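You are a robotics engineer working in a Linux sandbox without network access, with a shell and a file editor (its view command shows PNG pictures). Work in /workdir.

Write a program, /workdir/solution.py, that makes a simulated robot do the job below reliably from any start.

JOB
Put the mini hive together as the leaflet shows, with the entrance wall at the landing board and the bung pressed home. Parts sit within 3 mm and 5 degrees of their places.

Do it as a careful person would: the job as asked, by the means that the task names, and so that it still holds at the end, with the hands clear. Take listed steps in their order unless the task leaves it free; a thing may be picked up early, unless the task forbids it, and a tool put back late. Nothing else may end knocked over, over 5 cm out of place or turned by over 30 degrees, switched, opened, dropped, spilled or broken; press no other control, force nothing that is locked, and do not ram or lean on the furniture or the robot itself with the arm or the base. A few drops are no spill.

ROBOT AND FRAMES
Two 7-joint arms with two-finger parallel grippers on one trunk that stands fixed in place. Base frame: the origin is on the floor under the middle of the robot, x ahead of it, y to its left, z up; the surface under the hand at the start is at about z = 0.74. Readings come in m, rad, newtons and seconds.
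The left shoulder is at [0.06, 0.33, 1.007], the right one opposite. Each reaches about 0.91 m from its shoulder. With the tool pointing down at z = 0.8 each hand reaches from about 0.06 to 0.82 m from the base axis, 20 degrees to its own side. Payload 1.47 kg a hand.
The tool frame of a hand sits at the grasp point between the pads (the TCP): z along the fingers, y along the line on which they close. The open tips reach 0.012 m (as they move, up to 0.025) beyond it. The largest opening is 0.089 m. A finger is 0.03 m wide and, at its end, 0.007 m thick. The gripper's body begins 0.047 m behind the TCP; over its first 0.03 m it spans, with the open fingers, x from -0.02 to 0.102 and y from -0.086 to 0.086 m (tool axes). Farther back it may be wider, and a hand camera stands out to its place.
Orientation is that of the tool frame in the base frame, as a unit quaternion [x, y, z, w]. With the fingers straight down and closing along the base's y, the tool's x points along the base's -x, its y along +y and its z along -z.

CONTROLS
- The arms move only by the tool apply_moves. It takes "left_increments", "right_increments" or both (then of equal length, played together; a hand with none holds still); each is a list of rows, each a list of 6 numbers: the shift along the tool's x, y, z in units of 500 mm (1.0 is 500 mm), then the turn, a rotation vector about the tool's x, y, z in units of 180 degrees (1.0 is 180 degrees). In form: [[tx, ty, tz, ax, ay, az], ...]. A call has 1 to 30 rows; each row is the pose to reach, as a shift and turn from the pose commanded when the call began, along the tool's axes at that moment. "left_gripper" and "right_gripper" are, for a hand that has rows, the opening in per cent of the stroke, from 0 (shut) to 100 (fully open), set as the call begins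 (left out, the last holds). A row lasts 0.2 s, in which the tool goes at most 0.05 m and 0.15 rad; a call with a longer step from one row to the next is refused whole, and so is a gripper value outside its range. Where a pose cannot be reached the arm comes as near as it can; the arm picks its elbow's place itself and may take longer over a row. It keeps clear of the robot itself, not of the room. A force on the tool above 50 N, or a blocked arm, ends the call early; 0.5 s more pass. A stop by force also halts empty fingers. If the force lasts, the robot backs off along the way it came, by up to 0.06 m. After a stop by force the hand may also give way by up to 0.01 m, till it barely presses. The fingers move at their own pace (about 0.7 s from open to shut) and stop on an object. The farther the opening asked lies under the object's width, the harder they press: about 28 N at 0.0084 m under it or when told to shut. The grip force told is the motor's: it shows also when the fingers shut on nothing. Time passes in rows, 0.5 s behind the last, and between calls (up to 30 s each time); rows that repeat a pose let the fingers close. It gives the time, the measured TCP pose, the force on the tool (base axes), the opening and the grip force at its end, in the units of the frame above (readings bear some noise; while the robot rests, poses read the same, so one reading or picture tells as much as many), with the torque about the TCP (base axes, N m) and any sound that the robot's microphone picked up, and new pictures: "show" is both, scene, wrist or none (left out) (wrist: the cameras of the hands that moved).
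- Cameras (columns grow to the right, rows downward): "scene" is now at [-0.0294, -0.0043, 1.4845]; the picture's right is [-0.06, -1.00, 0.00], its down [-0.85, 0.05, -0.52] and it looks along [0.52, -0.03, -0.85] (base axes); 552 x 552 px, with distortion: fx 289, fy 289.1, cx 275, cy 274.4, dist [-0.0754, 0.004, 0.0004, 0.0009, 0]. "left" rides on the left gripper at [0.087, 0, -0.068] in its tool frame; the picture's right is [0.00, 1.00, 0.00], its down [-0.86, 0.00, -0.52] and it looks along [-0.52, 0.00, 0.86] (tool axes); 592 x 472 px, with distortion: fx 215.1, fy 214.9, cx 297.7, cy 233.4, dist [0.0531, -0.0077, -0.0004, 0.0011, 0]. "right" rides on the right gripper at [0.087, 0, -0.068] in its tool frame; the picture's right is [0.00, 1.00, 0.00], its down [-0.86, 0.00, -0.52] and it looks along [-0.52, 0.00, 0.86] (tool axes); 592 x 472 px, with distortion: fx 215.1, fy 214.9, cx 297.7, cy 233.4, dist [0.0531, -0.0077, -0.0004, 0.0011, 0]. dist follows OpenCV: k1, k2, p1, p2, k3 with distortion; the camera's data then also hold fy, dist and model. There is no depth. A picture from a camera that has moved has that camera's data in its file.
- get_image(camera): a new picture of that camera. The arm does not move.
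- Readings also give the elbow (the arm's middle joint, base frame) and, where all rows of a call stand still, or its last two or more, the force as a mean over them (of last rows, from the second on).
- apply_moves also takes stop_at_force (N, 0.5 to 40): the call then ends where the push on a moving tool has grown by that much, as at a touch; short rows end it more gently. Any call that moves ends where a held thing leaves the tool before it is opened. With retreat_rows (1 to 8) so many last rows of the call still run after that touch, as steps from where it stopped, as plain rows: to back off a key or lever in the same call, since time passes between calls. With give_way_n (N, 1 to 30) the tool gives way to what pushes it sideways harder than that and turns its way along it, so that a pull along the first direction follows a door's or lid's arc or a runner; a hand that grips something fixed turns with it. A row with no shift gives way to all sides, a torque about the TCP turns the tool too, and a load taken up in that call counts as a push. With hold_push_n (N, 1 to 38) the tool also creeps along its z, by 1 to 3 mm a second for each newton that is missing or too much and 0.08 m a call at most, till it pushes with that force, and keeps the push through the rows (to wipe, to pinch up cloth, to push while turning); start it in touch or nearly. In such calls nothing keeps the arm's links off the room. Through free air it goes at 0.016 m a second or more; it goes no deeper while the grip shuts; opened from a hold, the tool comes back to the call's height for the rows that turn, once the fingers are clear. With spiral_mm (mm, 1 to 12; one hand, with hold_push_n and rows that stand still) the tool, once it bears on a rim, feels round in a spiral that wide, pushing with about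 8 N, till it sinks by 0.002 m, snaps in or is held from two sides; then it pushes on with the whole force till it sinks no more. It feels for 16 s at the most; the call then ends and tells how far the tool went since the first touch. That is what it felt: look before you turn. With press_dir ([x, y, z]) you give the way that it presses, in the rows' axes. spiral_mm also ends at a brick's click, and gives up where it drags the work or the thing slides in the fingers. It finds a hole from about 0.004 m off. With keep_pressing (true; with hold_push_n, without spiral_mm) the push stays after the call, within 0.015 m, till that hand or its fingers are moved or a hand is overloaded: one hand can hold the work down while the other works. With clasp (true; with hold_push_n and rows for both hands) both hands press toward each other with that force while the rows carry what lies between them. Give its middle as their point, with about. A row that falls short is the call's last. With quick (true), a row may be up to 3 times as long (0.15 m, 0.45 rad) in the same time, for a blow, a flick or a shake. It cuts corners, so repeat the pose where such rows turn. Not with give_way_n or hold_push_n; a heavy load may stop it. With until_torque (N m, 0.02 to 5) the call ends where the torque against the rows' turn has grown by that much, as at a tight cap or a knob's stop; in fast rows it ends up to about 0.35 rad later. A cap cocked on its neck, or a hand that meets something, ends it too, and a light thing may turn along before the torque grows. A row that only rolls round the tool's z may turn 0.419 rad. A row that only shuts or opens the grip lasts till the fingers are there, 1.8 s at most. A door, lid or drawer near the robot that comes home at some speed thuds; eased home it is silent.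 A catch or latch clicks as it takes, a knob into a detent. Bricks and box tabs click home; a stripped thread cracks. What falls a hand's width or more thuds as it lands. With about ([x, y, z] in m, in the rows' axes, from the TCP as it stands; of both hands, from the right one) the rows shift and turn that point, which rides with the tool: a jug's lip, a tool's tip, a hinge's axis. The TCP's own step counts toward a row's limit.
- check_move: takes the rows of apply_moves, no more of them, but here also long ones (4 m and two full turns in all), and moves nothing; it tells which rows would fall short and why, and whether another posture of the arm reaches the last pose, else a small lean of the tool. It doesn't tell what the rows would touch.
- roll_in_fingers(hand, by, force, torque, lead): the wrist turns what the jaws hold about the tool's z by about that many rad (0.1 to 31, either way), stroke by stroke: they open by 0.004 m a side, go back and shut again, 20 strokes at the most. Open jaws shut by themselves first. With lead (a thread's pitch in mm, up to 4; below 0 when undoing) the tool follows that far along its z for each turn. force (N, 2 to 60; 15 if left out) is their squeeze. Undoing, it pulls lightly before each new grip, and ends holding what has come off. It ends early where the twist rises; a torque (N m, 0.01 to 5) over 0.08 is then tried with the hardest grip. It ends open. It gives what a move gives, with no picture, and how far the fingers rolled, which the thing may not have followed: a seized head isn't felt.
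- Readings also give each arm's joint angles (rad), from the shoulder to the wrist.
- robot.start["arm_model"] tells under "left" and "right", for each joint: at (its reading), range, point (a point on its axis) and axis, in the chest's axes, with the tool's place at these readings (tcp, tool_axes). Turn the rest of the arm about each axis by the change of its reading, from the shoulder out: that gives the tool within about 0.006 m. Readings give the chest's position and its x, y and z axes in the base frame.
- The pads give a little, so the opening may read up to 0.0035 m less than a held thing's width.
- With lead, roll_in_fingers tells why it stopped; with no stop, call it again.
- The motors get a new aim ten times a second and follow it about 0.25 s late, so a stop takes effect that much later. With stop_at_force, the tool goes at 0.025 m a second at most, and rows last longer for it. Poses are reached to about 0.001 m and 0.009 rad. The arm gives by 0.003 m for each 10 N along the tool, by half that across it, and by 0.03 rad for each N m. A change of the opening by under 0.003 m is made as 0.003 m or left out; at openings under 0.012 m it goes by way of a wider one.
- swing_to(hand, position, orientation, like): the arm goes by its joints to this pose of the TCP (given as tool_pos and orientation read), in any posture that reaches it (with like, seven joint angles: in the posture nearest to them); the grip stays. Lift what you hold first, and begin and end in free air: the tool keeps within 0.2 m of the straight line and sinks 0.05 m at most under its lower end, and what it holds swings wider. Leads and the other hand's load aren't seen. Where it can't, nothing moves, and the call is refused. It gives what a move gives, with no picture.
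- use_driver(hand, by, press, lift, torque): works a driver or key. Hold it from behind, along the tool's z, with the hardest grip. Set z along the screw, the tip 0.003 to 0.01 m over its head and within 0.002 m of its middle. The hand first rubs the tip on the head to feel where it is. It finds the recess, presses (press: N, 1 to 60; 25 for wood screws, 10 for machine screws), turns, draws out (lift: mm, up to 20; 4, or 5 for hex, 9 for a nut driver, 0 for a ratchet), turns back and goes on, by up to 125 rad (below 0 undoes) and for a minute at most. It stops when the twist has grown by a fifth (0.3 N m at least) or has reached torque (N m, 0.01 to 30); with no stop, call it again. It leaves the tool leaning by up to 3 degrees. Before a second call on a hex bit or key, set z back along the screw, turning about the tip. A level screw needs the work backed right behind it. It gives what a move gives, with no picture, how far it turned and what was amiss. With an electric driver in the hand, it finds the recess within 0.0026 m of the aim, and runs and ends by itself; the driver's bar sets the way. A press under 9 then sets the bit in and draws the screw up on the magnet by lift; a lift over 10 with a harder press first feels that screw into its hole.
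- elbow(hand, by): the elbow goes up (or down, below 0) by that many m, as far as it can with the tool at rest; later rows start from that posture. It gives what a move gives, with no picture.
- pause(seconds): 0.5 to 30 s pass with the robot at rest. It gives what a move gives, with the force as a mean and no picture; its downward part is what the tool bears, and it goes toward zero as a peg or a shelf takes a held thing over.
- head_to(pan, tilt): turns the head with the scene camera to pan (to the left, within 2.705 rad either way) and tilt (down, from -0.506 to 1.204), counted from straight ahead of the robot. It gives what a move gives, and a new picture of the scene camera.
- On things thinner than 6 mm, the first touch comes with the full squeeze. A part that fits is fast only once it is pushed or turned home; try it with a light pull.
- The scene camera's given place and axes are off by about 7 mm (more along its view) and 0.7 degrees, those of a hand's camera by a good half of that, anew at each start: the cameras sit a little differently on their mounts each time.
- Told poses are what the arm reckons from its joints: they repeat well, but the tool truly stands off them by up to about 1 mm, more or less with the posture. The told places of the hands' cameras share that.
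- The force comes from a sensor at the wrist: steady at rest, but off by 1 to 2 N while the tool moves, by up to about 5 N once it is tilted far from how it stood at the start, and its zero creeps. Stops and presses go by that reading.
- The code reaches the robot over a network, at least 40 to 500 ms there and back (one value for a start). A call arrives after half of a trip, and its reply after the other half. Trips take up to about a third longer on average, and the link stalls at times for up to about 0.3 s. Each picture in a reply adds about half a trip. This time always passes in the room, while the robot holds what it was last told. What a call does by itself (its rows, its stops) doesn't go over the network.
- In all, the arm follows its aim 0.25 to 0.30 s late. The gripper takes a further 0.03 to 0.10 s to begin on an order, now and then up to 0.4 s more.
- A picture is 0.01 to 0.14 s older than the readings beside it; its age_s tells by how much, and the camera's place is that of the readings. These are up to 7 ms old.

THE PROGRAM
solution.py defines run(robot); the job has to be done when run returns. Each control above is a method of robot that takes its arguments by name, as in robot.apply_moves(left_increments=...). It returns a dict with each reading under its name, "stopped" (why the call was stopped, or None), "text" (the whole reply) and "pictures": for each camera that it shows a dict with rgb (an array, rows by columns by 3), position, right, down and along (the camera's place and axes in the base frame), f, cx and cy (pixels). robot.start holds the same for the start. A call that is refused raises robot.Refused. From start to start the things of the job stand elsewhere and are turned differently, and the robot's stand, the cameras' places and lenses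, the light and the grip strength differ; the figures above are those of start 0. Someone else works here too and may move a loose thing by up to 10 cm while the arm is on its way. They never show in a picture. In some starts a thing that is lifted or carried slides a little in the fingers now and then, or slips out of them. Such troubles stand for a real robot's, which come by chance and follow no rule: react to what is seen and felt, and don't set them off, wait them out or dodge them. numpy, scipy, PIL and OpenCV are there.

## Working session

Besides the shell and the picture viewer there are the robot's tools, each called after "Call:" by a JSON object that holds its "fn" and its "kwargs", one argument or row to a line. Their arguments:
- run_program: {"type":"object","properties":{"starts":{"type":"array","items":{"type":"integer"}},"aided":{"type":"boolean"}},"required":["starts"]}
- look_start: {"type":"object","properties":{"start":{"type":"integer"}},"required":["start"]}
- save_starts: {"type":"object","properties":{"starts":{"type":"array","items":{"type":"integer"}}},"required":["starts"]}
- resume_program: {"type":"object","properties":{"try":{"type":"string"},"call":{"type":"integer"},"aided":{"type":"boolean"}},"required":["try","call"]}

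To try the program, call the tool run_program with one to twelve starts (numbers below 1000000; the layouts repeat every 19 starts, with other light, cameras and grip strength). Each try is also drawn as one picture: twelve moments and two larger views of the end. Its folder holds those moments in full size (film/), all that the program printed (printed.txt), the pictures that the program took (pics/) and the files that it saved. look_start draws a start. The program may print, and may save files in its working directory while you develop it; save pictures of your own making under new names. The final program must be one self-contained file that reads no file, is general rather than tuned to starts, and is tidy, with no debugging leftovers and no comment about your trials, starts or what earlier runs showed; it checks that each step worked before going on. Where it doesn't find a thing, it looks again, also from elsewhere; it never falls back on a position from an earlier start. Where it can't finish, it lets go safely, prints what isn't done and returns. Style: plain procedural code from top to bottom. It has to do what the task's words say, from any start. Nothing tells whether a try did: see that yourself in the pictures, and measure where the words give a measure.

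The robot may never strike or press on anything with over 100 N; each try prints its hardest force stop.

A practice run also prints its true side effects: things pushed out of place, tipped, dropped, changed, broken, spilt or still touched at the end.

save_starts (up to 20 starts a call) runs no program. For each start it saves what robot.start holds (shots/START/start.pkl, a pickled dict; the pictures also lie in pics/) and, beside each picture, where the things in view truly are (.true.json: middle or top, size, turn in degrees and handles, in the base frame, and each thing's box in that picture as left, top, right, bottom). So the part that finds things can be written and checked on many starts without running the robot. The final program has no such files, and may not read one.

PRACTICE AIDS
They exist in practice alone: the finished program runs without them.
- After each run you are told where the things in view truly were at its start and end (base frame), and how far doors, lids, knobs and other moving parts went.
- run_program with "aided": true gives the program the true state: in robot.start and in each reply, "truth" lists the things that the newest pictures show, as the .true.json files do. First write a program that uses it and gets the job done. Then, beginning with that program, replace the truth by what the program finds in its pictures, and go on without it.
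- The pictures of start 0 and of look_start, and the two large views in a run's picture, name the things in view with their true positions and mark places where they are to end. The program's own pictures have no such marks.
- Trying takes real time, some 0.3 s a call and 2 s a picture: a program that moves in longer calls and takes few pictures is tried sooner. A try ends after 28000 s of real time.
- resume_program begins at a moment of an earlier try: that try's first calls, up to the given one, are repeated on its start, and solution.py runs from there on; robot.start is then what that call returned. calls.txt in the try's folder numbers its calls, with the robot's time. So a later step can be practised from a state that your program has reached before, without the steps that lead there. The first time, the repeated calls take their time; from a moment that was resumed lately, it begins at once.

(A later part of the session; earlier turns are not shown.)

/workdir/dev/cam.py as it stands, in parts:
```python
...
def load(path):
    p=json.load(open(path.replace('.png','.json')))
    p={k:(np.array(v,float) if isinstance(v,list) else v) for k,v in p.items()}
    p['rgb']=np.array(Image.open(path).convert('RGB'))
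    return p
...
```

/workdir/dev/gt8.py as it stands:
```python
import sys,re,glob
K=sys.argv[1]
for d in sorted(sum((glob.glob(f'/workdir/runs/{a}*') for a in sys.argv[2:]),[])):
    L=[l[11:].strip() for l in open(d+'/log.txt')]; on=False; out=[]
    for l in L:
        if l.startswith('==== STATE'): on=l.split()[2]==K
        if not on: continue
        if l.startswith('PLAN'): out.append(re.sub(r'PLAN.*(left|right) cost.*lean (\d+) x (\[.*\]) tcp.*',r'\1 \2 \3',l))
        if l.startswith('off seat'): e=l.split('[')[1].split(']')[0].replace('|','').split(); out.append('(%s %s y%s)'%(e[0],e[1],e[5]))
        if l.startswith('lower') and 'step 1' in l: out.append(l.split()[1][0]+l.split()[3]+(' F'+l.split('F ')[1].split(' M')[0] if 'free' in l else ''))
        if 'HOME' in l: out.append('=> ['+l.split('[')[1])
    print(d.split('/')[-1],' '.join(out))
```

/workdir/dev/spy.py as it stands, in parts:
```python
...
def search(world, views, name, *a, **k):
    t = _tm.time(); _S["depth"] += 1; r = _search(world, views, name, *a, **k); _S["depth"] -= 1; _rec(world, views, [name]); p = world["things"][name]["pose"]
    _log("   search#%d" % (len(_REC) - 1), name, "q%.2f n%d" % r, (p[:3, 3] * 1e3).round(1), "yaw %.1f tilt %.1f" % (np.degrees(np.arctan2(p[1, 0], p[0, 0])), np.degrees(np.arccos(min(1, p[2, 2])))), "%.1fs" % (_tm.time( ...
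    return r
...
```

```bash
cd /workdir/dev; cat > hs.py <<'E'
import sys,re,glob,collections
import numpy as np
np.set_printoptions(precision=2,suppress=True,linewidth=170)
D=collections.defaultdict(list)
for d in sorted(sum((glob.glob(f'/workdir/runs/{a}*') for a in sys.argv[1:]),[])):
    for l in open(d+'/log.txt'):
        m=re.search(r' HOME (.*) \[(.*)\]',l)
        if m and 'NOT' not in l:
            e=np.array([float(x) for x in m[2].replace('|','').split()]); e[5]=(e[5]+90)%180-90; D[m[1]].append(e)
for n,v in D.items():
    v=np.array(v); print('%-18s'%n,len(v),'mean',v.mean(0),'sd',v.std(0),'maxxy %.1f'%np.linalg.norm(v[:,:2],axis=1).max())
E
python3 hs.py 015 018; python3 gt8.py 6 018 | cut -c1-200; python3 - <<'E'
import pickle,glob,numpy as np
for run in ('018_start23','018_start20','018_start37'):
    R=pickle.load(open(f'/workdir/runs/{run}/rec.pkl','rb'))
    r=[r for r in R if r['names']==['frame feeder']][-1]
    print([(t['name'][:9],t['centre'],t['size']) for t in r['truth'] if 'frame' in t['name'] or 'floor' in t['name'] or 'long' in t['name']])
E
```

```text
entrance wall      24 mean [ 0.53  0.16  0.33  0.24 -0.13 -0.02] sd [0.28 0.29 0.16 0.13 0.11 0.04] maxxy 1.1
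plain long wall    23 mean [ 0.26  0.25  0.04  0.25 -0.24  0.02] sd [0.31 0.48 0.26 0.14 0.19 0.07] maxxy 1.1
first short wall   23 mean [-0.26  0.13  0.12  0.19  0.    0.08] sd [0.29 0.4  0.37 0.26 0.14 0.12] maxxy 0.9
second short wall  22 mean [-0.09 -0.1   0.22  0.05  0.28  0.02] sd [0.18 0.26 0.14 0.12 0.2  0.12] maxxy 1.1
entrance gate      21 mean [ 0.42 -0.1   0.53  0.01 -0.38 -0.19] sd [0.22 0.32 0.22 0.08 0.3  0.13] maxxy 1.0
first wax frame    21 mean [-0.2   0.02  0.41  0.17 -0.01 -0.02] sd [0.58 0.3  0.14 0.13 0.12 0.16] maxxy 1.6
second wax frame   21 mean [-0.24  0.35  0.42  0.17  0.   -0.08] sd [0.46 0.49 0.13 0.17 0.08 0.19] maxxy 1.2
third wax frame    21 mean [-0.3   0.24  0.36  0.16 -0.02 -0.01] sd [0.5  0.46 0.13 0.12 0.1  0.12] maxxy 1.3
fourth wax frame   21 mean [-0.6   0.19  0.39  0.13  0.07  0.06] sd [0.66 0.31 0.15 0.09 0.13 0.15] maxxy 1.6
frame feeder       21 mean [-0.4   0.06  0.22  0.02  0.07 -0.03] sd [0.73 0.37 0.17 0.16 0.09 0.21] maxxy 2.1
crown board        21 mean [ 0.03  0.03 -0.5  -0.02  0.1   0.03] sd [0.49 0.51 0.34 0.17 0.23 0.19] maxxy 1.1
cork bung          20 mean [ 0.33 -0.08  0.63  0.02  0.02  0.02] sd [0.45 0.36 0.45 0.53 0.32 0.09] maxxy 0.9
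hive roof          21 mean [-0.22 -0.3   0.29 -0.08  0.11  0.06] sd [0.52 0.69 0.38 0.15 0.17 0.14] maxxy 1.7
018_start1 left 12 [-1.  -0.  -0.2] left 12 [-1.   0.  -0.2] (-0.8 -0.6 y0.04) (-0.6 0.6 y-0.03) f0.7 F[0.2, -0.4, -0.3] f4.3 F[0.8, -0.5, 4.3] => [0.5 -0.4 0.3 | -0.02 0.03 -0.18]
018_start20 left 0 [-1. -0.  0.] (-1.0 0.7 y-0.15) (-0.5 -0.9 y-0.18) f0.2 F[-0.4, 0.3, -0.5] T4.3 => [-0.6 1.0 0.6 | 0.01 0.08 0.09]
018_start23 left 24 [-0.9 -0.  -0.4] (0.4 0.3 y-0.06) (-0.1 0.4 y0.04) f-0.3 F[0.3, -0.1, -0.8] f4.2 F[0.7, 0.3, 4.3] => [-0.1 0.4 0.4 | 0.06 0.08 -0.40]
018_start24 left 12 [1.  0.  0.2] (2.1 0.5 y0.19) (0.6 0.7 y0.22) f-0.1 F[0.2, -0.6, 0.0] T4.3 => [-0.4 1.1 0.5 | 0.17 -0.02 0.15]
018_start27 left 12 [1.  0.  0.2] (-0.1 -0.3 y0.28) (1.1 1.4 y0.33) f0.7 F[-0.1, -0.8, 0.2] f3.9 F[-0.6, 0.2, 4.7] => [-0.3 -0.1 0.4 | 0.53 -0.09 -0.26]
018_start29 left 34 [-0.8 -0.  -0.6] (0.0 -0.1 y-0.06) (1.5 1.7 y0.02) f0.2 F[1.1, -0.2, 0.1] f4.3 F[0.1, 1.3, 5.4] => [-0.5 1.1 0.3 | 0.50 0.14 -0.14]
018_start3 left 12 [-1.  -0.  -0.2] (1.1 -0.8 y0.29) (0.8 0.7 y0.20) f0.1 F[0.0, 0.3, -0.1] T4.7 => [-0.6 -0.3 0.5 | 0.31 -0.08 0.24]
018_start31 left 12 [-1.   0.  -0.2] (-0.4 0.3 y-0.15) (0.4 0.3 y-0.00) f-0.5 F[-1.1, -0.1, -0.5] T4.4 => [-0.6 0.7 0.5 | -0.00 0.06 -0.09]
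018_start33 left 24 [0.9 0.  0.4] (0.0 0.8 y-0.02) (0.4 0.5 y0.05) f-0.2 F[0.3, 0.1, 0.5] T4.1 => [0.4 1.0 0.4 | 0.01 -0.09 -0.09]
018_start35 left 12 [-1.  -0.  -0.2] (-1.5 0.5 y-0.09) (0.5 0.5 y-0.17) f0.7 F[0.1, -0.1, -0.6] f4.8 F[-0.9, 1.1, 4.6] => [-0.8 0.4 0.6 | 0.01 0.06 -0.34]
018_start37 left 12 [1.  0.  0.2] (0.5 0.6 y0.02) (1.1 -0.6 y0.16) f0.1 F[0.8, -0.1, -0.3] f3.7 F[-0.3, 1.1, 4.0] => [0.4 0.1 0.2 | 0.35 0.04 0.15]
018_start7 left 24 [0.9 0.  0.4] (-0.1 0.1 y0.06) (-0.4 -0.4 y0.12) f0.1 F[-0.2, 0.2, 0.9] f4.6 F[-1.3, 1.8, 6.5] => [0.3 0.7 0.2 | 0.14 -0.08 0.04]
[('plain lon', [0.699, -0.149, 0.824], [0.171, 0.018, 0.105]), ('wax frame', [0.641, -0.084, 0.827], [0.02, 0.112, 0.094]), ('wax frame', [0.641, -0.117, 0.827], [0.02, 0.112, 0.094]), ('wax frame', [0.641, -0.148, 0.827], [0.02, 0.112, 0.094]), ('wax frame', [0.64, -0.182, 0.827], [0.02, 0.112, 0.094]), ('frame fee', [0.64, -0.213, 0.827], [0.022, 0.112, 0.094]), ('hive floo', [0.622, -0.15, 0.813], [0.208, 0.186, 0.127])]
[('plain lon', [0.548, -0.199, 0.824], [0.171, 0.018, 0.105]), ('wax frame', [0.491, -0.134, 0.827], [0.02, 0.112, 0.094]), ('wax frame', [0.49, -0.167, 0.827], [0.02, 0.112, 0.094]), ('wax frame', [0.491, -0.198, 0.827], [0.02, 0.112, 0.094]), ('wax frame', [0.49, -0.231, 0.827], [0.02, 0.112, 0.094]), ('frame fee', [0.49, -0.263, 0.827], [0.022, 0.112, 0.094]), ('hive floo', [0.471, -0.199, 0.813], [0.208, 0.186, 0.127])]
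[('plain lon', [0.698, -0.099, 0.824], [0.171, 0.018, 0.105]), ('wax frame', [0.641, -0.034, 0.827], [0.02, 0.112, 0.094]), ('wax frame', [0.641, -0.066, 0.827], [0.02, 0.112, 0.094]), ('wax frame', [0.641, -0.098, 0.827], [0.02, 0.112, 0.094]), ('wax frame', [0.64, -0.132, 0.827], [0.02, 0.112, 0.094]), ('frame fee', [0.64, -0.163, 0.827], [0.022, 0.112, 0.094]), ('hive floo', [0.621, -0.099, 0.813], [0.208, 0.186, 0.127])]
```

```bash
cd /workdir; wc -l src/*.py; cat dev/build.sh; cat dev/dropbuild.sh; cat src/a_geometry.py src/b_kit.py
```

```text
  168 src/a_geometry.py
  138 src/b_kit.py
  167 src/c_vision.py
  190 src/d_search.py
  319 src/e_plan.py
  147 src/f_motion.py
  135 src/g_look.py
  270 src/h_build.py
   20 src/z_run.py
 1554 total
#!/bin/bash
cd /workdir; cat src/*.py > solution.py; if [ "$1" != clean ] && [ -f dev/spy.py ]; then cat dev/spy.py >> solution.py; fi; python3 -c "import ast;ast.parse(open('solution.py').read())"
#!/bin/bash
# usage: dropbuild.sh '{"name": p, ...}'
cd /workdir; dev/build.sh; python3 - "$1" <<'P'
import sys
s=open('/workdir/solution.py').read().replace('#DROP#','_DROP = '+sys.argv[1]); open('/workdir/solution.py','w').write(s)
P
"""Put the mini hive together in the leaflet's order.

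Every part is known as a set of convex solids. The program finds the parts by fitting the edges of
these models to its pictures, plans each grasp for reach and clearance, lines the held part up with
the hive by sight, sets it in by feel and looks again before it goes on.

Shapes are written in mm, everything else is in m, rad and N. Poses are 4 x 4 matrices.
"""
import contextlib
import itertools

import cv2
import numpy as np
from scipy.linalg import block_diag
from scipy.spatial import ConvexHull
from scipy.spatial.transform import Rotation

MM = 0.001
DEG = np.pi / 180
X, Y, Z = np.eye(3)


# ---------------------------------------------------------------- poses

def shift(x=0.0, y=0.0, z=0.0):
    pose = np.eye(4)
    pose[:3, 3] = x, y, z
    return pose


def turn(rotvec):
    pose = np.eye(4)
    pose[:3, :3] = Rotation.from_rotvec(rotvec).as_matrix()
    return pose


def twist_pose(twist):
    return shift(*twist[:3]) @ turn(twist[3:])


def twist_between(a, b):
    """The shift and turn from pose a to pose b, in a's axes."""
    step = np.linalg.inv(a) @ b
    return np.r_[step[:3, 3], Rotation.from_matrix(step[:3, :3]).as_rotvec()]


def pose_errors(starts, ends):
    """The shifts and turns from many poses to as many others, along and about the base's axes."""
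    turns = Rotation.from_matrix(ends[:, :3, :3] @ starts[:, :3, :3].transpose(0, 2, 1)).as_rotvec()
    return np.c_[ends[:, :3, 3] - starts[:, :3, 3], turns]


def error_between(a, b):
    return pose_errors(a[None], b[None])[0]


def apart(a, b, mm, degrees):
    errors = error_between(a, b)
    return np.linalg.norm(errors[:3]) > mm * MM or np.linalg.norm(errors[3:]) > degrees * DEG


def nudged(pose, errors):
    """The pose shifted along the base's axes, and turned about them on the spot."""
    out = turn(errors[3:]) @ pose
    out[:3, 3] = pose[:3, 3] + errors[:3]
    return out


def placed(pose, points):
    return points @ pose[:3, :3].T + pose[:3, 3]


def raised(pose, height):
    return shift(z=height) @ pose


def at_height(pose, height):
    return raised(pose, height - pose[2, 3])


def upright(pose, height):
    """The pose without its tilt, at this height."""
    return shift(*pose[:2, 3], height) @ turn(Z * np.arctan2(pose[1, 0], pose[0, 0]))


def tilted(pose):
    return pose[2, 2] < np.cos(1.5 * DEG)


def unit(v):
    return v / np.maximum(np.linalg.norm(v, axis=-1, keepdims=True), 1e-12)


def doubt(mm, degrees, pivot=np.eye(4)):
    """How far a pose may be off along and about the axes of a pivot on it, as an inverse covariance."""
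    back = pivot[:3, :3].T
    lever = np.block([[back, back @ np.cross(np.eye(3), pivot[:3, 3]).T], [np.zeros((3, 3)), back]])
    sizes = np.r_[np.broadcast_to(mm, 3) * MM, np.broadcast_to(degrees, 3) * DEG]
    return lever.T @ np.diag(1 / sizes ** 2) @ lever


# ---------------------------------------------------------------- solids and shapes

def solid(corners, plain=False):
    """A convex solid. A plain one hides and blocks things, but its edges are not looked for."""
    corners = np.array(corners, float) * MM
    planes = np.unique(ConvexHull(corners).equations.round(7) + 0.0, axis=0)
    return {"corners": corners, "planes": planes, "plain": plain}


def box(xs, ys, zs, plain=False):
    return solid(list(itertools.product(xs, ys, zs)), plain)


def both(half):
    return -half, half


def drum(rings):
    """A body of revolution from (radius, height) pairs."""
    angles = np.arange(24) * 15 * DEG
    return solid([(r * np.cos(a), r * np.sin(a), z) for r, z in rings for a in angles])


def corners_of(solids):
    return np.concatenate([s["corners"] for s in solids])


def gap_to(solids, points):
    """Roughly the distance of each point from the solids; below 0 inside."""
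    return np.min([(points @ s["planes"][:, :3].T + s["planes"][:, 3]).max(-1) for s in solids], axis=0)


def edges_of(body, spacing):
    """Rows of point, direction and the two face normals along a solid's edges."""
    planes, corners = body["planes"], body["corners"]
    on_plane = abs(corners @ planes[:, :3].T + planes[:, 3]) < 1e-6
    rows = []
    for i, j in itertools.combinations(range(len(planes)), 2):
        ends = corners[on_plane[:, i] & on_plane[:, j]]
        if len(ends) == 2:
            count = int(np.ceil(np.linalg.norm(ends[1] - ends[0]) / spacing))
            for part in (np.arange(count) + 0.5) / count:
                rows.append([ends[0] + part * (ends[1] - ends[0]), unit(ends[1] - ends[0]), planes[i, :3], planes[j, :3]])
    return np.array(rows)


def shape(solids, marks=()):
    """Solids with the edges that a picture can show: outer ones, and the rims of marks and holes."""
    edges = [edges_of(s, 2.5 * MM) for s in solids if not s["plain"]]
    edges = np.concatenate(edges) if edges else np.zeros((0, 4, 3))
    point, first, second = edges[:, 0], edges[:, 2], edges[:, 3]
    into_first = unit(first * (first * second).sum(1, keepdims=True) - second)
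    into_second = unit(second * (first * second).sum(1, keepdims=True) - first)
    keep = np.ones(len(edges), bool)
    if len(edges):
        for probe in (first + into_first, second + into_second):
            keep &= gap_to(solids, point + 0.15 * MM * probe) > 0
    rows = [edges[keep]]
    for outline, normal in marks:
        outline = np.array(outline, float) * MM
        for a, b in zip(outline, np.roll(outline, -1, axis=0)):
            count = int(np.ceil(np.linalg.norm(b - a) / (2.5 * MM)))
            rows.append([[a + (k + 0.5) / count * (b - a), unit(b - a), normal, normal] for k in range(count)])
    corners = corners_of(solids)
    return {"solids": solids, "edges": np.concatenate(rows), "low": corners.min(0), "high": corners.max(0)}


# ---------------------------------------------------------------- the kit
# Each part stands on z = 0 of its own frame, turned as it sits in the hive: x points from the
# landing board to the back wall.

def board_shape():
    """The work board with the rails of its holders and of the floor's jig."""
    rails = [box((-130, -120), (2, 78), (0, 11))]
    for s in (-1, 1):
        rails += [box((x + 5.6 * s, x + 14 * s), ys, (0, 16)) for x in (50, 130) for ys in ((165, 195), (275, 305))]
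        rails += [box((50, 130), (y + 5.6 * s, y + 14 * s), (0, 16)) for y in (361, 413)]
        rails += [box((-125, -65), (y + 12 * s, y + 18 * s), (0, 10)) for y in range(181, 406, 56)]
        rails += [box((20, 120), (104.5 * s, 114 * s), (0, 8)), box((70 + 74.5 * s, 70 + 82 * s), both(70), (0, 8))]
    return shape([box(both(180), both(440), (-10, 0))] + [{**rail, "plain": True} for rail in rails])


def floor_shape():
    solids = [box(both(73.8), both(103.8), (0, 22)), box((-112, -73.8), both(54.7), (12, 22))]
    for sx, sy in itertools.product((-1, 1), repeat=2):
        for xs, ys in (((67.6, 73.8), (80.2, 103.8)), ((50.2, 67.6), (97.6, 103.8)),
                       ((56.4, 67.6), (86.4, 97.6)), ((50.2, 56.4), (80.2, 86.4))):
            solids.append(box(sx * np.array(xs), sy * np.array(ys), (22, 127)))
    for sy in (-1, 1):
        for xs, ys in (((-84.6, -81.6), (28.6, 39.6)), ((-76.6, -73.6), (28.6, 39.6)), ((-81.6, -76.6), (35.8, 39.6))):
            solids.append(box(xs, sy * np.array(ys), (22, 40)))
    return shape(solids)


def long_wall_shape(inward):
    notch = 14 if inward > 0 else 0
    solids = [box(both(5), both(85.6), (notch, 105)), box((5 * inward, 13 * inward), both(78.5), (79, 90))]
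    solids += [box(both(5), (25.5 * sy, 85.6 * sy), (0, notch)) for sy in (-1, 1) if notch]
    for low, high in ((8.8, 23.2), (40.8, 55.2), (72.8, 78.5)):
        for sy in (-1, 1):
            base = itertools.product((5 * inward, 13 * inward), (sy * low, sy * high), (90, 94))
            top = itertools.product((7.5 * inward, 10.5 * inward), (sy * (low + 2.5), sy * (high - 2.5)), (98,))
            solids.append(solid([*base, *top], plain=True))
    badge = [(-5, 24 * np.cos(a), 62 + 24 * np.sin(a)) for a in np.arange(6) * 60 * DEG]
    return shape(solids, [(badge, -X)] if inward > 0 else [])


def gate_shape():
    teeth = [box(both(2), (low * sy, high * sy), (0, 8)) for low, high in ((4, 8), (16, 20), (27, 35)) for sy in (-1, 1)]
    return shape([box(both(2), both(35), (8, 40))] + teeth)


def frame_shape():
    solids = [box(both(55.8), both(8), (82, 94)), box(both(38), both(2), (6, 82), plain=True),
              box(both(38), both(8), (0, 6), plain=True)]
    return shape(solids + [box((38 * sx, 44 * sx), both(10), (0, 82)) for sx in (-1, 1)])


def feeder_shape():
    slots = [([(8 * sx, -4, 94), (36 * sx, -4, 94), (36 * sx, 4, 94), (8 * sx, 4, 94)], Z) for sx in (-1, 1)]
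    return shape([box(both(55.8), both(8), (82, 94)), box(both(44), both(11), (0, 82))], slots)


def crown_shape():
    battens = [box(both(66.3), (42.4 * sy, 56 * sy), (8, 22)) for sy in (-1, 1)]
    hole = [(13.4 * np.cos(a), 13.4 * np.sin(a), 8) for a in np.arange(24) * 15 * DEG]
    return shape([box(both(72.4), both(102.4), (0, 8))] + battens, [(hole, Z)])


def roof_shape():
    slopes = [(x, y, z) for x, z in ((-85, 38), (-85, 40), (0, 68), (85, 40), (85, 38)) for y in both(118)]
    return shape([box(both(80.5), both(112.5), (0, 38)), solid(slopes), box(both(8), both(118), (64, 82))])


SHAPES = {
    "board": board_shape(),
    "hive floor": floor_shape(),
    "entrance wall": long_wall_shape(1),
    "plain long wall": long_wall_shape(-1),
    "short wall": shape([box(both(55.6), both(5), (0, 105))]),
    "entrance gate": gate_shape(),
    "wax frame": frame_shape(),
    "frame feeder": feeder_shape(),
    "crown board": crown_shape(),
    "cork bung": shape([drum(((18, 6.7), (18, 17.5), (16.5, 19))), drum(((11.7, 0), (13, 6.7)))]),
    "hive roof": roof_shape(),
}

# name: kind, its holder on the work board (None for loose things), its place on the hive floor
PARTS = {
    "entrance wall": ("entrance wall", (50, 235), (-62, 0, 22)),
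    "plain long wall": ("plain long wall", (130, 235), (62, 0, 22)),
    "first short wall": ("short wall", (90, 361), (0, -92, 22)),
    "second short wall": ("short wall", (90, 413), (0, 92, 22)),
    "entrance gate": ("entrance gate", (-125, 40), (-79.1, 0, 22)),
    "first wax frame": ("wax frame", (-95, 405), (0, 64, 30)),
    "second wax frame": ("wax frame", (-95, 349), (0, 32, 30)),
    "third wax frame": ("wax frame", (-95, 293), (0, 0, 30)),
    "fourth wax frame": ("wax frame", (-95, 237), (0, -32, 30)),
    "frame feeder": ("frame feeder", (-95, 181), (0, -64, 30)),
    "crown board": ("crown board", None, (0, 0, 127)),
    "cork bung": ("cork bung", None, (0, 0, 128.5)),
    "hive roof": ("hive roof", None, (0, 0, 115.5)),
}
# kind: the least and greatest hue and the least saturation of its paint, and the middle and half size of what is painted
YELLOW, GREEN = (28, 52, 0.8), (60, 160, 0.33)
PAINTS = {
    "entrance wall": (YELLOW, (0, 0, 52.5), (5, 85.6, 52.5)),
    "plain long wall": (YELLOW, (0, 0, 52.5), (5, 85.6, 52.5)),
    "short wall": (YELLOW, (0, 0, 52.5), (55.6, 5, 52.5)),
    "entrance gate": (GREEN, (0, 0, 21), (2, 35, 19)),
    "wax frame": (YELLOW, (0, 0, 44), (37, 2, 37)),
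    "frame feeder": (GREEN, (0, 0, 47), (45, 11, 47)),
}
JIG = shift(0.07, 0, 0)
TABLE_HEIGHT = 0.74


# ---------------------------------------------------------------- the gripper, in the tool frame

FULL_OPENING = 0.0888
CAMERA_SPOT, CAMERA_SLANT = np.array([0.087, 0, -0.068]), 31


def tip_reach(opening):
    """How far the fingertips stand beyond the TCP; they swing on links of 55 mm."""
    return np.sqrt(0.055 ** 2 - (opening / 2 - 0.0089) ** 2) - 0.030


def gripper_solids(opening):
    half, tip = opening / 2 / MM, tip_reach(opening) / MM
    shell = [(x, y, z) for xs, z in (((-23, 25), -46), ((-30, 37), -56), ((-38, 40), -160)) for x in xs for y in both(53)]
    solids = [solid(shell), box((-59, -30), both(19), (-123, -82))]
    for s in (-1, 1):
        link = [(x, s * (half + y), tip - z) for x in both(16) for y, z in ((0, 40), (19, 42), (19, 75), (0, 75))]
        elbow = [(x, s * (half + y), tip - z) for x in both(8) for y, z in ((15, 42), (53, 66), (45, 85), (10, 70))]
        solids += [box(both(16), (s * half, s * (half + 7)), (tip - 40, tip)),
                   box(both(9), (s * half, s * (half + 13.5)), (tip - 45, tip - 10)), solid(link), solid(elbow)]
    return solids


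CAMERA_BODY = [box((72, 112), both(16), (-100, -60)), box((35, 90), both(8), (-125, -85))]
WRIST_BODY = [box(both(45), both(45), (-250, -160))]
```

```bash
cd /workdir; cat src/h_build.py src/z_run.py
```

```text
# ---------------------------------------------------------------- building

# kind: how high over its seat a part meets its guides, how low it has to be to count as in them and
# the play it has there along x and y (mm), and by how much it may sag or swivel in the grip (degrees)
FITS = {
    "entrance wall": (105, 3, (0.6, 0.8), 0.15),
    "plain long wall": (105, 3, (0.6, 0.8), 0.15),
    "short wall": (105, 3, (0.8, 0.6), 0.15),
    "entrance gate": (19, 12, (0.5, 0.8), 0.25),
    "wax frame": (15, 3, (1.0, 1.5), 0.3),
    "frame feeder": (15, 3, (1.0, 1.5), 0.3),
    "crown board": (0, 3, (2.0, 2.0), 1.0),
    "cork bung": (6, 8, (0.8, 0.8), 2.0),
    "hive roof": (21, 5, (1.5, 1.5), 0.6),
}
# Where to try, in units of that play, when a part meets the rim of its guides.
TRIALS = ((0, 0), (0, 0), (1.2, 0), (-1.2, 0), (0, 1.2), (0, -1.2), (1.2, 1.2), (-1.2, -1.2), (1.2, -1.2), (-1.2, 1.2),
          (2.4, 0), (-2.4, 0), (0, 2.4), (0, -2.4))


def still_there(job, name, views):
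    """Refine a lying part's pose from these pictures; fails if it is not where it was."""
    world, part = job["world"], job["world"]["things"][name]
    before, middle = part["pose"], shift(z=part["shape"]["high"][2] / 2)
    if name == "cork bung":
        firm = doubt(2, (5, 5, 1), middle)
    else:
        firm = doubt(1.5, 1, middle) if tilted(before) else doubt((3, 3, 0.7), (0.1, 0.1, 1.5))
    if not borne_out(fit(world, views, {name: firm})[name]):
        part["pose"] = before
        raise Mishap(f"the {name} is not where it was")


def holds_something(job, hand):
    return opening_of(job, hand) > 0.003 and job["reading"][hand + "_grasp_force"] > 5


def check_grip(job, name, plan):
    if not (holds_something(job, plan["hand"]) and -0.005 < opening_of(job, plan["hand"]) - plan["width"] < 0.003):
        raise Mishap(f"the {name} is not between the fingers")


def backed_off(plan):
    """The tool's pose on the part when the fingers are just clear of it."""
    return shift(*0.045 * plan["out"]) @ plan["tool"]


def take(job, name, plan):
    """Grip a part and lift it."""
    hand, part = plan["hand"], job["world"]["things"][name]
    if not travel(job, hand, plan["entry"], plan["posture"]):
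        raise Mishap(f"the {hand} arm finds no way to the {name}")
    if opening_of(job, hand) < 0.08:
        set_fingers(job, hand, FULL_OPENING)
    still_there(job, name, [look(job, hand)])
    set_fingers(job, hand, min(plan["width"] + 0.014, 0.086))
    glide(job, hand, part["pose"] @ backed_off(plan))
    still_there(job, name, [look(job, hand)])
    goal = part["pose"] @ plan["tool"]
    glide(job, hand, part["pose"] @ backed_off(plan))
    if feel(job, hand, goal, 0.005, 6):
        raise Mishap(f"the fingers met something beside the {name}")
    # The pads centre and square a flat part, but leave it as it lies within their plane.
    keep = (1, 0, 1, 0, 1, name == "entrance gate")
    plan["tool"] = plan["tool"] @ twist_pose(twist_between(goal, tool_of(job, hand)) * keep)
    set_fingers(job, hand, 0)
    check_grip(job, name, plan)
    plan["origin"] = part["pose"]
    glide(job, hand, raised(goal, 0.02), 0.007)
    glide(job, hand, at_height(goal, plan["lift"]), 0.03)


def view_hive(job, name, hand):
    """Pictures from the working hand and the watching one. The hive is put where they show it."""
    things, base = job["world"]["things"], "crown board" if name in ("cork bung", "hive roof") else "hive floor"
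    views = [look(job, camera) for camera in (hand, OTHER[hand]) if job["post"][camera] != "parked"]
    before = things[base]["pose"]
    rating = fit(job["world"], views[:1], {base: doubt((1.5, 1.5, 1), (0.08, 0.08, 0.5))})[base]
    change = things[base]["pose"] @ np.linalg.inv(before) if borne_out(rating) and rating[1] > 40 else np.eye(4)
    things[base]["pose"] = before
    for member in ["hive floor"] + job["done"]:
        things[member]["pose"] = change @ things[member]["pose"]
    for view in views[1:]:
        fit(job["world"], [view], {"hive floor": doubt(0.01, 0.002)}, (3, 2), drifts=[(view, doubt(1, 0.15))])
    return views


def sight(job, name, plan):
    """Find where the hive stands and how the held part sits. Returns the tool's pose on the part."""
    world, hand, part = job["world"], plan["hand"], job["world"]["things"][name]
    check_grip(job, name, plan)
    tool, sag = tool_of(job, hand), FITS[PARTS[name][0]][3] if "swivel" in plan else 1.5
    unsure = 1.5 * tilted(plan["origin"])
    part["pose"] = gripped = tool @ np.linalg.inv(plan["tool"])
    views = view_hive(job, name, hand)
    slid = [tool @ turn(Y * a * DEG) @ np.linalg.inv(plan["tool"]) for a in range(-24, 25, 2)]
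    shifts = grid((0.018, 0, 0.018), 0.0015) @ tool[:3, :3].T
    if_slid = search(world, views, name, slid, shifts, doubt((2, 0.4, 2), (sag, 1, sag), plan["tool"]), count=3)
    slid_pose, part["pose"] = part["pose"], gripped
    as_gripped = fit(world, views, {name: doubt(0.4 + unsure * (X + Z), sag + unsure * Y, plan["tool"])})[name]
    if borne_out(if_slid) and if_slid[0] > as_gripped[0] + 0.08:
        plan["tool"], part["pose"] = np.linalg.inv(slid_pose) @ tool, slid_pose
    elif not borne_out(as_gripped, 0.45):
        raise Mishap(f"the {name} sits askew in the fingers")
    return np.linalg.inv(part["pose"]) @ tool


def seat_of(job, name, plan):
    return seats_of(job["world"], name)[0] @ plan["swivel"]


def sink(job, hand, bottom, mouth):
    """Lower the held part by feel, slowly where it may meet something. Returns the height that is left."""
    touched = lower(job, hand, bottom + mouth - 0.006, 0.001, 3.5)
    if not touched or tool_of(job, hand)[2, 3] < bottom + mouth - 0.004:
        for _ in range(3):
            if job["aim"][hand][2, 3] > bottom + 0.012:
                lower(job, hand, bottom + 0.005, 0.004, 9)
            elif tool_of(job, hand)[2, 3] > bottom + 0.0015:
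                lower(job, hand, bottom - 0.004, 0.001, 6)
    return tool_of(job, hand)[2, 3] - bottom


def set_in(job, name, plan):
    """Carry the held part to the hive and lower it into its seat."""
    world, hand = job["world"], plan["hand"]
    mouth, caught, play, _ = FITS[PARTS[name][0]]
    mouth, size = mouth * MM, world["things"][name]["shape"]["high"]
    stand_off = shift(x=-0.015 if name == "entrance gate" else 0)
    above = at_least(world, seat_of(job, name, plan) @ stand_off, carry_height(name)) @ plan["tool"]
    glide(job, hand, above, 0.03, via=at_height(above, plan["lift"]))
    watch(job, OTHER[hand])
    grip = sight(job, name, plan)
    glide(job, hand, at_least(world, seat_of(job, name, plan), carry_height(name)) @ grip)
    for trial in TRIALS:
        hover = (seat_of(job, name, plan) @ grip)[2, 3] + mouth + 0.006
        if job["aim"][hand][2, 3] > hover:
            lower(job, hand, hover, 0.005, 5)
        else:
            glide(job, hand, at_height(job["aim"][hand], hover), 0.008)
        grip = sight(job, name, plan)
        goal = seat_of(job, name, plan) @ shift(*np.multiply(trial, play) * MM) @ grip
        glide(job, hand, raised(goal, mouth + 0.005), 0.01)
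        settle(job, hand, raised(goal, mouth + 0.005), np.linalg.inv(grip)[:3, 3], 2 * size[:2].max(), 0.4 * min(play))
        if sink(job, hand, goal[2, 3], mouth) < caught * MM:
            return
    raise Mishap(f"the {name} does not go in")


def stand_up(job, name, plan):
    """Carry the held part to its free patch of the board and set it down there by feel."""
    hand, goal = plan["hand"], plan["goal"]
    glide(job, hand, at_height(goal @ plan["tool"], plan["lift"]), 0.03)
    for height in (0.04, 0.008):
        glide(job, hand, raised(goal @ sight(job, name, plan), height), 0.02)
    if not lower(job, hand, job["aim"][hand][2, 3] - 0.014, 0.001, 3):
        raise Mishap(f"the {name} does not touch the board")
    job["world"]["things"][name]["pose"] = goal


def let_go(job, plan):
    hand = plan["hand"]
    set_fingers(job, hand, max(plan["width"], opening_of(job, hand)) + 0.0045)
    glide(job, hand, job["aim"][hand] @ np.linalg.inv(plan["tool"]) @ backed_off(plan), 0.01)


def put_back(job, name, plan):
    """Set the held part down where it was taken, by feel; failing that, on what lies under it."""
    world, hand = job["world"], plan["hand"]
    goal = plan["origin"] @ plan["tool"]
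    world["things"][name]["pose"] = plan["origin"]
    with contextlib.suppress(Mishap):
        if np.linalg.norm((goal - job["aim"][hand])[:2, 3]) > 0.01:
            glide(job, hand, at_height(goal, plan["lift"]), 0.02, via=at_height(job["aim"][hand], plan["lift"]))
        for x, y in TRIALS[2:6]:
            lower(job, hand, goal[2, 3] - 0.002, 0.004, 5)
            if tool_of(job, hand)[2, 3] < goal[2, 3] + 0.004:
                return
            glide(job, hand, shift(x * MM, y * MM, tool_of(job, hand)[2, 3] + 0.005 - goal[2, 3]) @ goal)
    lower(job, hand, goal[2, 3] - 0.002, 0.004, 5)


def press_bung(job, hand):
    """Press the bung with the shut fingertips till it is heard to snap home."""
    world = job["world"]
    top = seats_of(world, "cork bung")[0] @ shift(z=0.019)
    tips = [top @ pinch(0 * Z, -Z, turn(Z * a * DEG)[:3, 0], 0, 0) for a in range(0, 360, 30)]
    glide(job, hand, at_least(world, job["aim"][hand], TRAVEL_HEIGHT), opening=0)
    if not travel_to_one_of(job, hand, [at_least(world, tip, TRAVEL_HEIGHT) for tip in tips], np.zeros(12)):
        raise Mishap("the cork bung is out of reach")
    for _ in range(3):
        if not lower(job, hand, tips[0][2, 3] + 0.012, 0.005, 6):
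            lower(job, hand, tips[0][2, 3] - 0.003, 0.002, 6)
        move(job, hand, [job["aim"][hand]] * 20, hold_push_n=38)
        glide(job, hand, at_height(job["aim"][hand], tips[0][2, 3] + 0.04), 0.01)
        if job["snapped"]:
            break


def seen_on_hive(job, name, plan):
    """Look for a part in its seat, and from more sides if need be; it may also have stuck on its way down."""
    world, hand, part = job["world"], plan["hand"], job["world"]["things"][name]
    last, part["pose"] = part["pose"], seat_of(job, name, plan)
    set_fingers(job, hand, FULL_OPENING)
    views = view_hive(job, name, hand)
    part["pose"] = seat = seat_of(job, name, plan)
    if borne_out(fit(world, views, {name: doubt(1.5, 0.7)})[name], 0.64):
        return True
    rise(job, hand)
    views += filter(None, [look_at(job, hand, seat[:3, 3], heading, 25) for heading in (-40, 40)])
    height = (FITS[PARTS[name][0]][0] + 10) * MM / 2
    if borne_out(search(world, views, name, [raised(seat, height)], grid((0.015, 0.015, height), 0.003), doubt(3, 4)), 0.6):
        return True
    part["pose"] = last
    return False


def make_plan(job, name):
    """Plan for the hand on the part's side, or for the other one where that is awkward."""
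    things = job["world"]["things"]
    near = "left" if twist_between(things["hive floor"]["pose"], things[name]["pose"])[1] > 0 else "right"
    far = OTHER[near]
    for planner, turns in ((plan_setting_in, ((near, watch), (far, park), (near, park))), (plan_standing_up, ((far, park), (near, park)))):
        costs = {}
        for hand, wait in turns:
            take_turn(job, hand, wait)
            plan = planner(job, name, hand)
            costs[hand] = plan["cost"] if plan else np.inf
            if costs[hand] < 9:
                return plan
        if costs[far] < costs[near]:
            take_turn(job, far)
            plan = planner(job, name, far)
        if plan:
            return plan
    raise Mishap(f"the {name} is out of reach")


def carry_out(job, name, plan):
    """Take a part to its goal and let go of it. After a mishap, put it back, or note where it was lost."""
    hand, part = plan["hand"], job["world"]["things"][name]
    try:
        take(job, name, plan)
        (set_in if "swivel" in plan else stand_up)(job, name, plan)
        let_go(job, plan)
        if name == "cork bung":
            press_bung(job, hand)
    except Mishap as mishap:
        print(f"Starting over: {mishap}.")
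        if "origin" in plan and holds_something(job, hand):
            put_back(job, name, plan)
        elif "origin" in plan:
            part["pose"] = tool_of(job, hand) @ np.linalg.inv(plan["tool"])
        let_go(job, plan)


def install(job, name):
    """Put one part in its place. Where that goes wrong, find the part again and start over."""
    part = job["world"]["things"][name]
    for _ in range(8):
        plan, job["snapped"] = make_plan(job, name), False
        carry_out(job, name, plan)
        at_hive = "swivel" in plan and np.linalg.norm((seat_of(job, name, plan) - part["pose"])[:2, 3]) < 0.04
        if not (at_hive and seen_on_hive(job, name, plan)) and not job["snapped"]:
            find_again(job, name)
        elif job["snapped"] or not apart(seat_of(job, name, plan), part["pose"], 2.5, 3):
            return
    raise Mishap(f"the {name} could not be put in")


def run(robot):
    start = robot.start
    chest = shift(*start["chest position"])
    chest[:3, :3] = Rotation.from_matrix(np.array(start["chest axes"]).T).as_matrix()
    world = {"things": {}, "mount": {camera: np.eye(4) for camera in HANDS + ("scene",)}}
    job = {"robot": robot, "reading": start, "arms": start["arm_model"], "chest": chest, "world": world,
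           "post": dict.fromkeys(HANDS), "done": [], "snapped": False}
    job["aim"] = {hand: tool_of(job, hand) for hand in HANDS}
    try:
        survey(job)
        for name in PARTS:
            install(job, name)
            job["done"].append(name)
        print("The hive is built.")
    except (Mishap, robot.Refused) as trouble:
        print(f"Stopped: {trouble}. Not put in: {', '.join(name for name in PARTS if name not in job['done'])}.")
    for hand in HANDS:
        if job["post"][hand]:
            with contextlib.suppress(Mishap, robot.Refused):
                park(job, hand)
```

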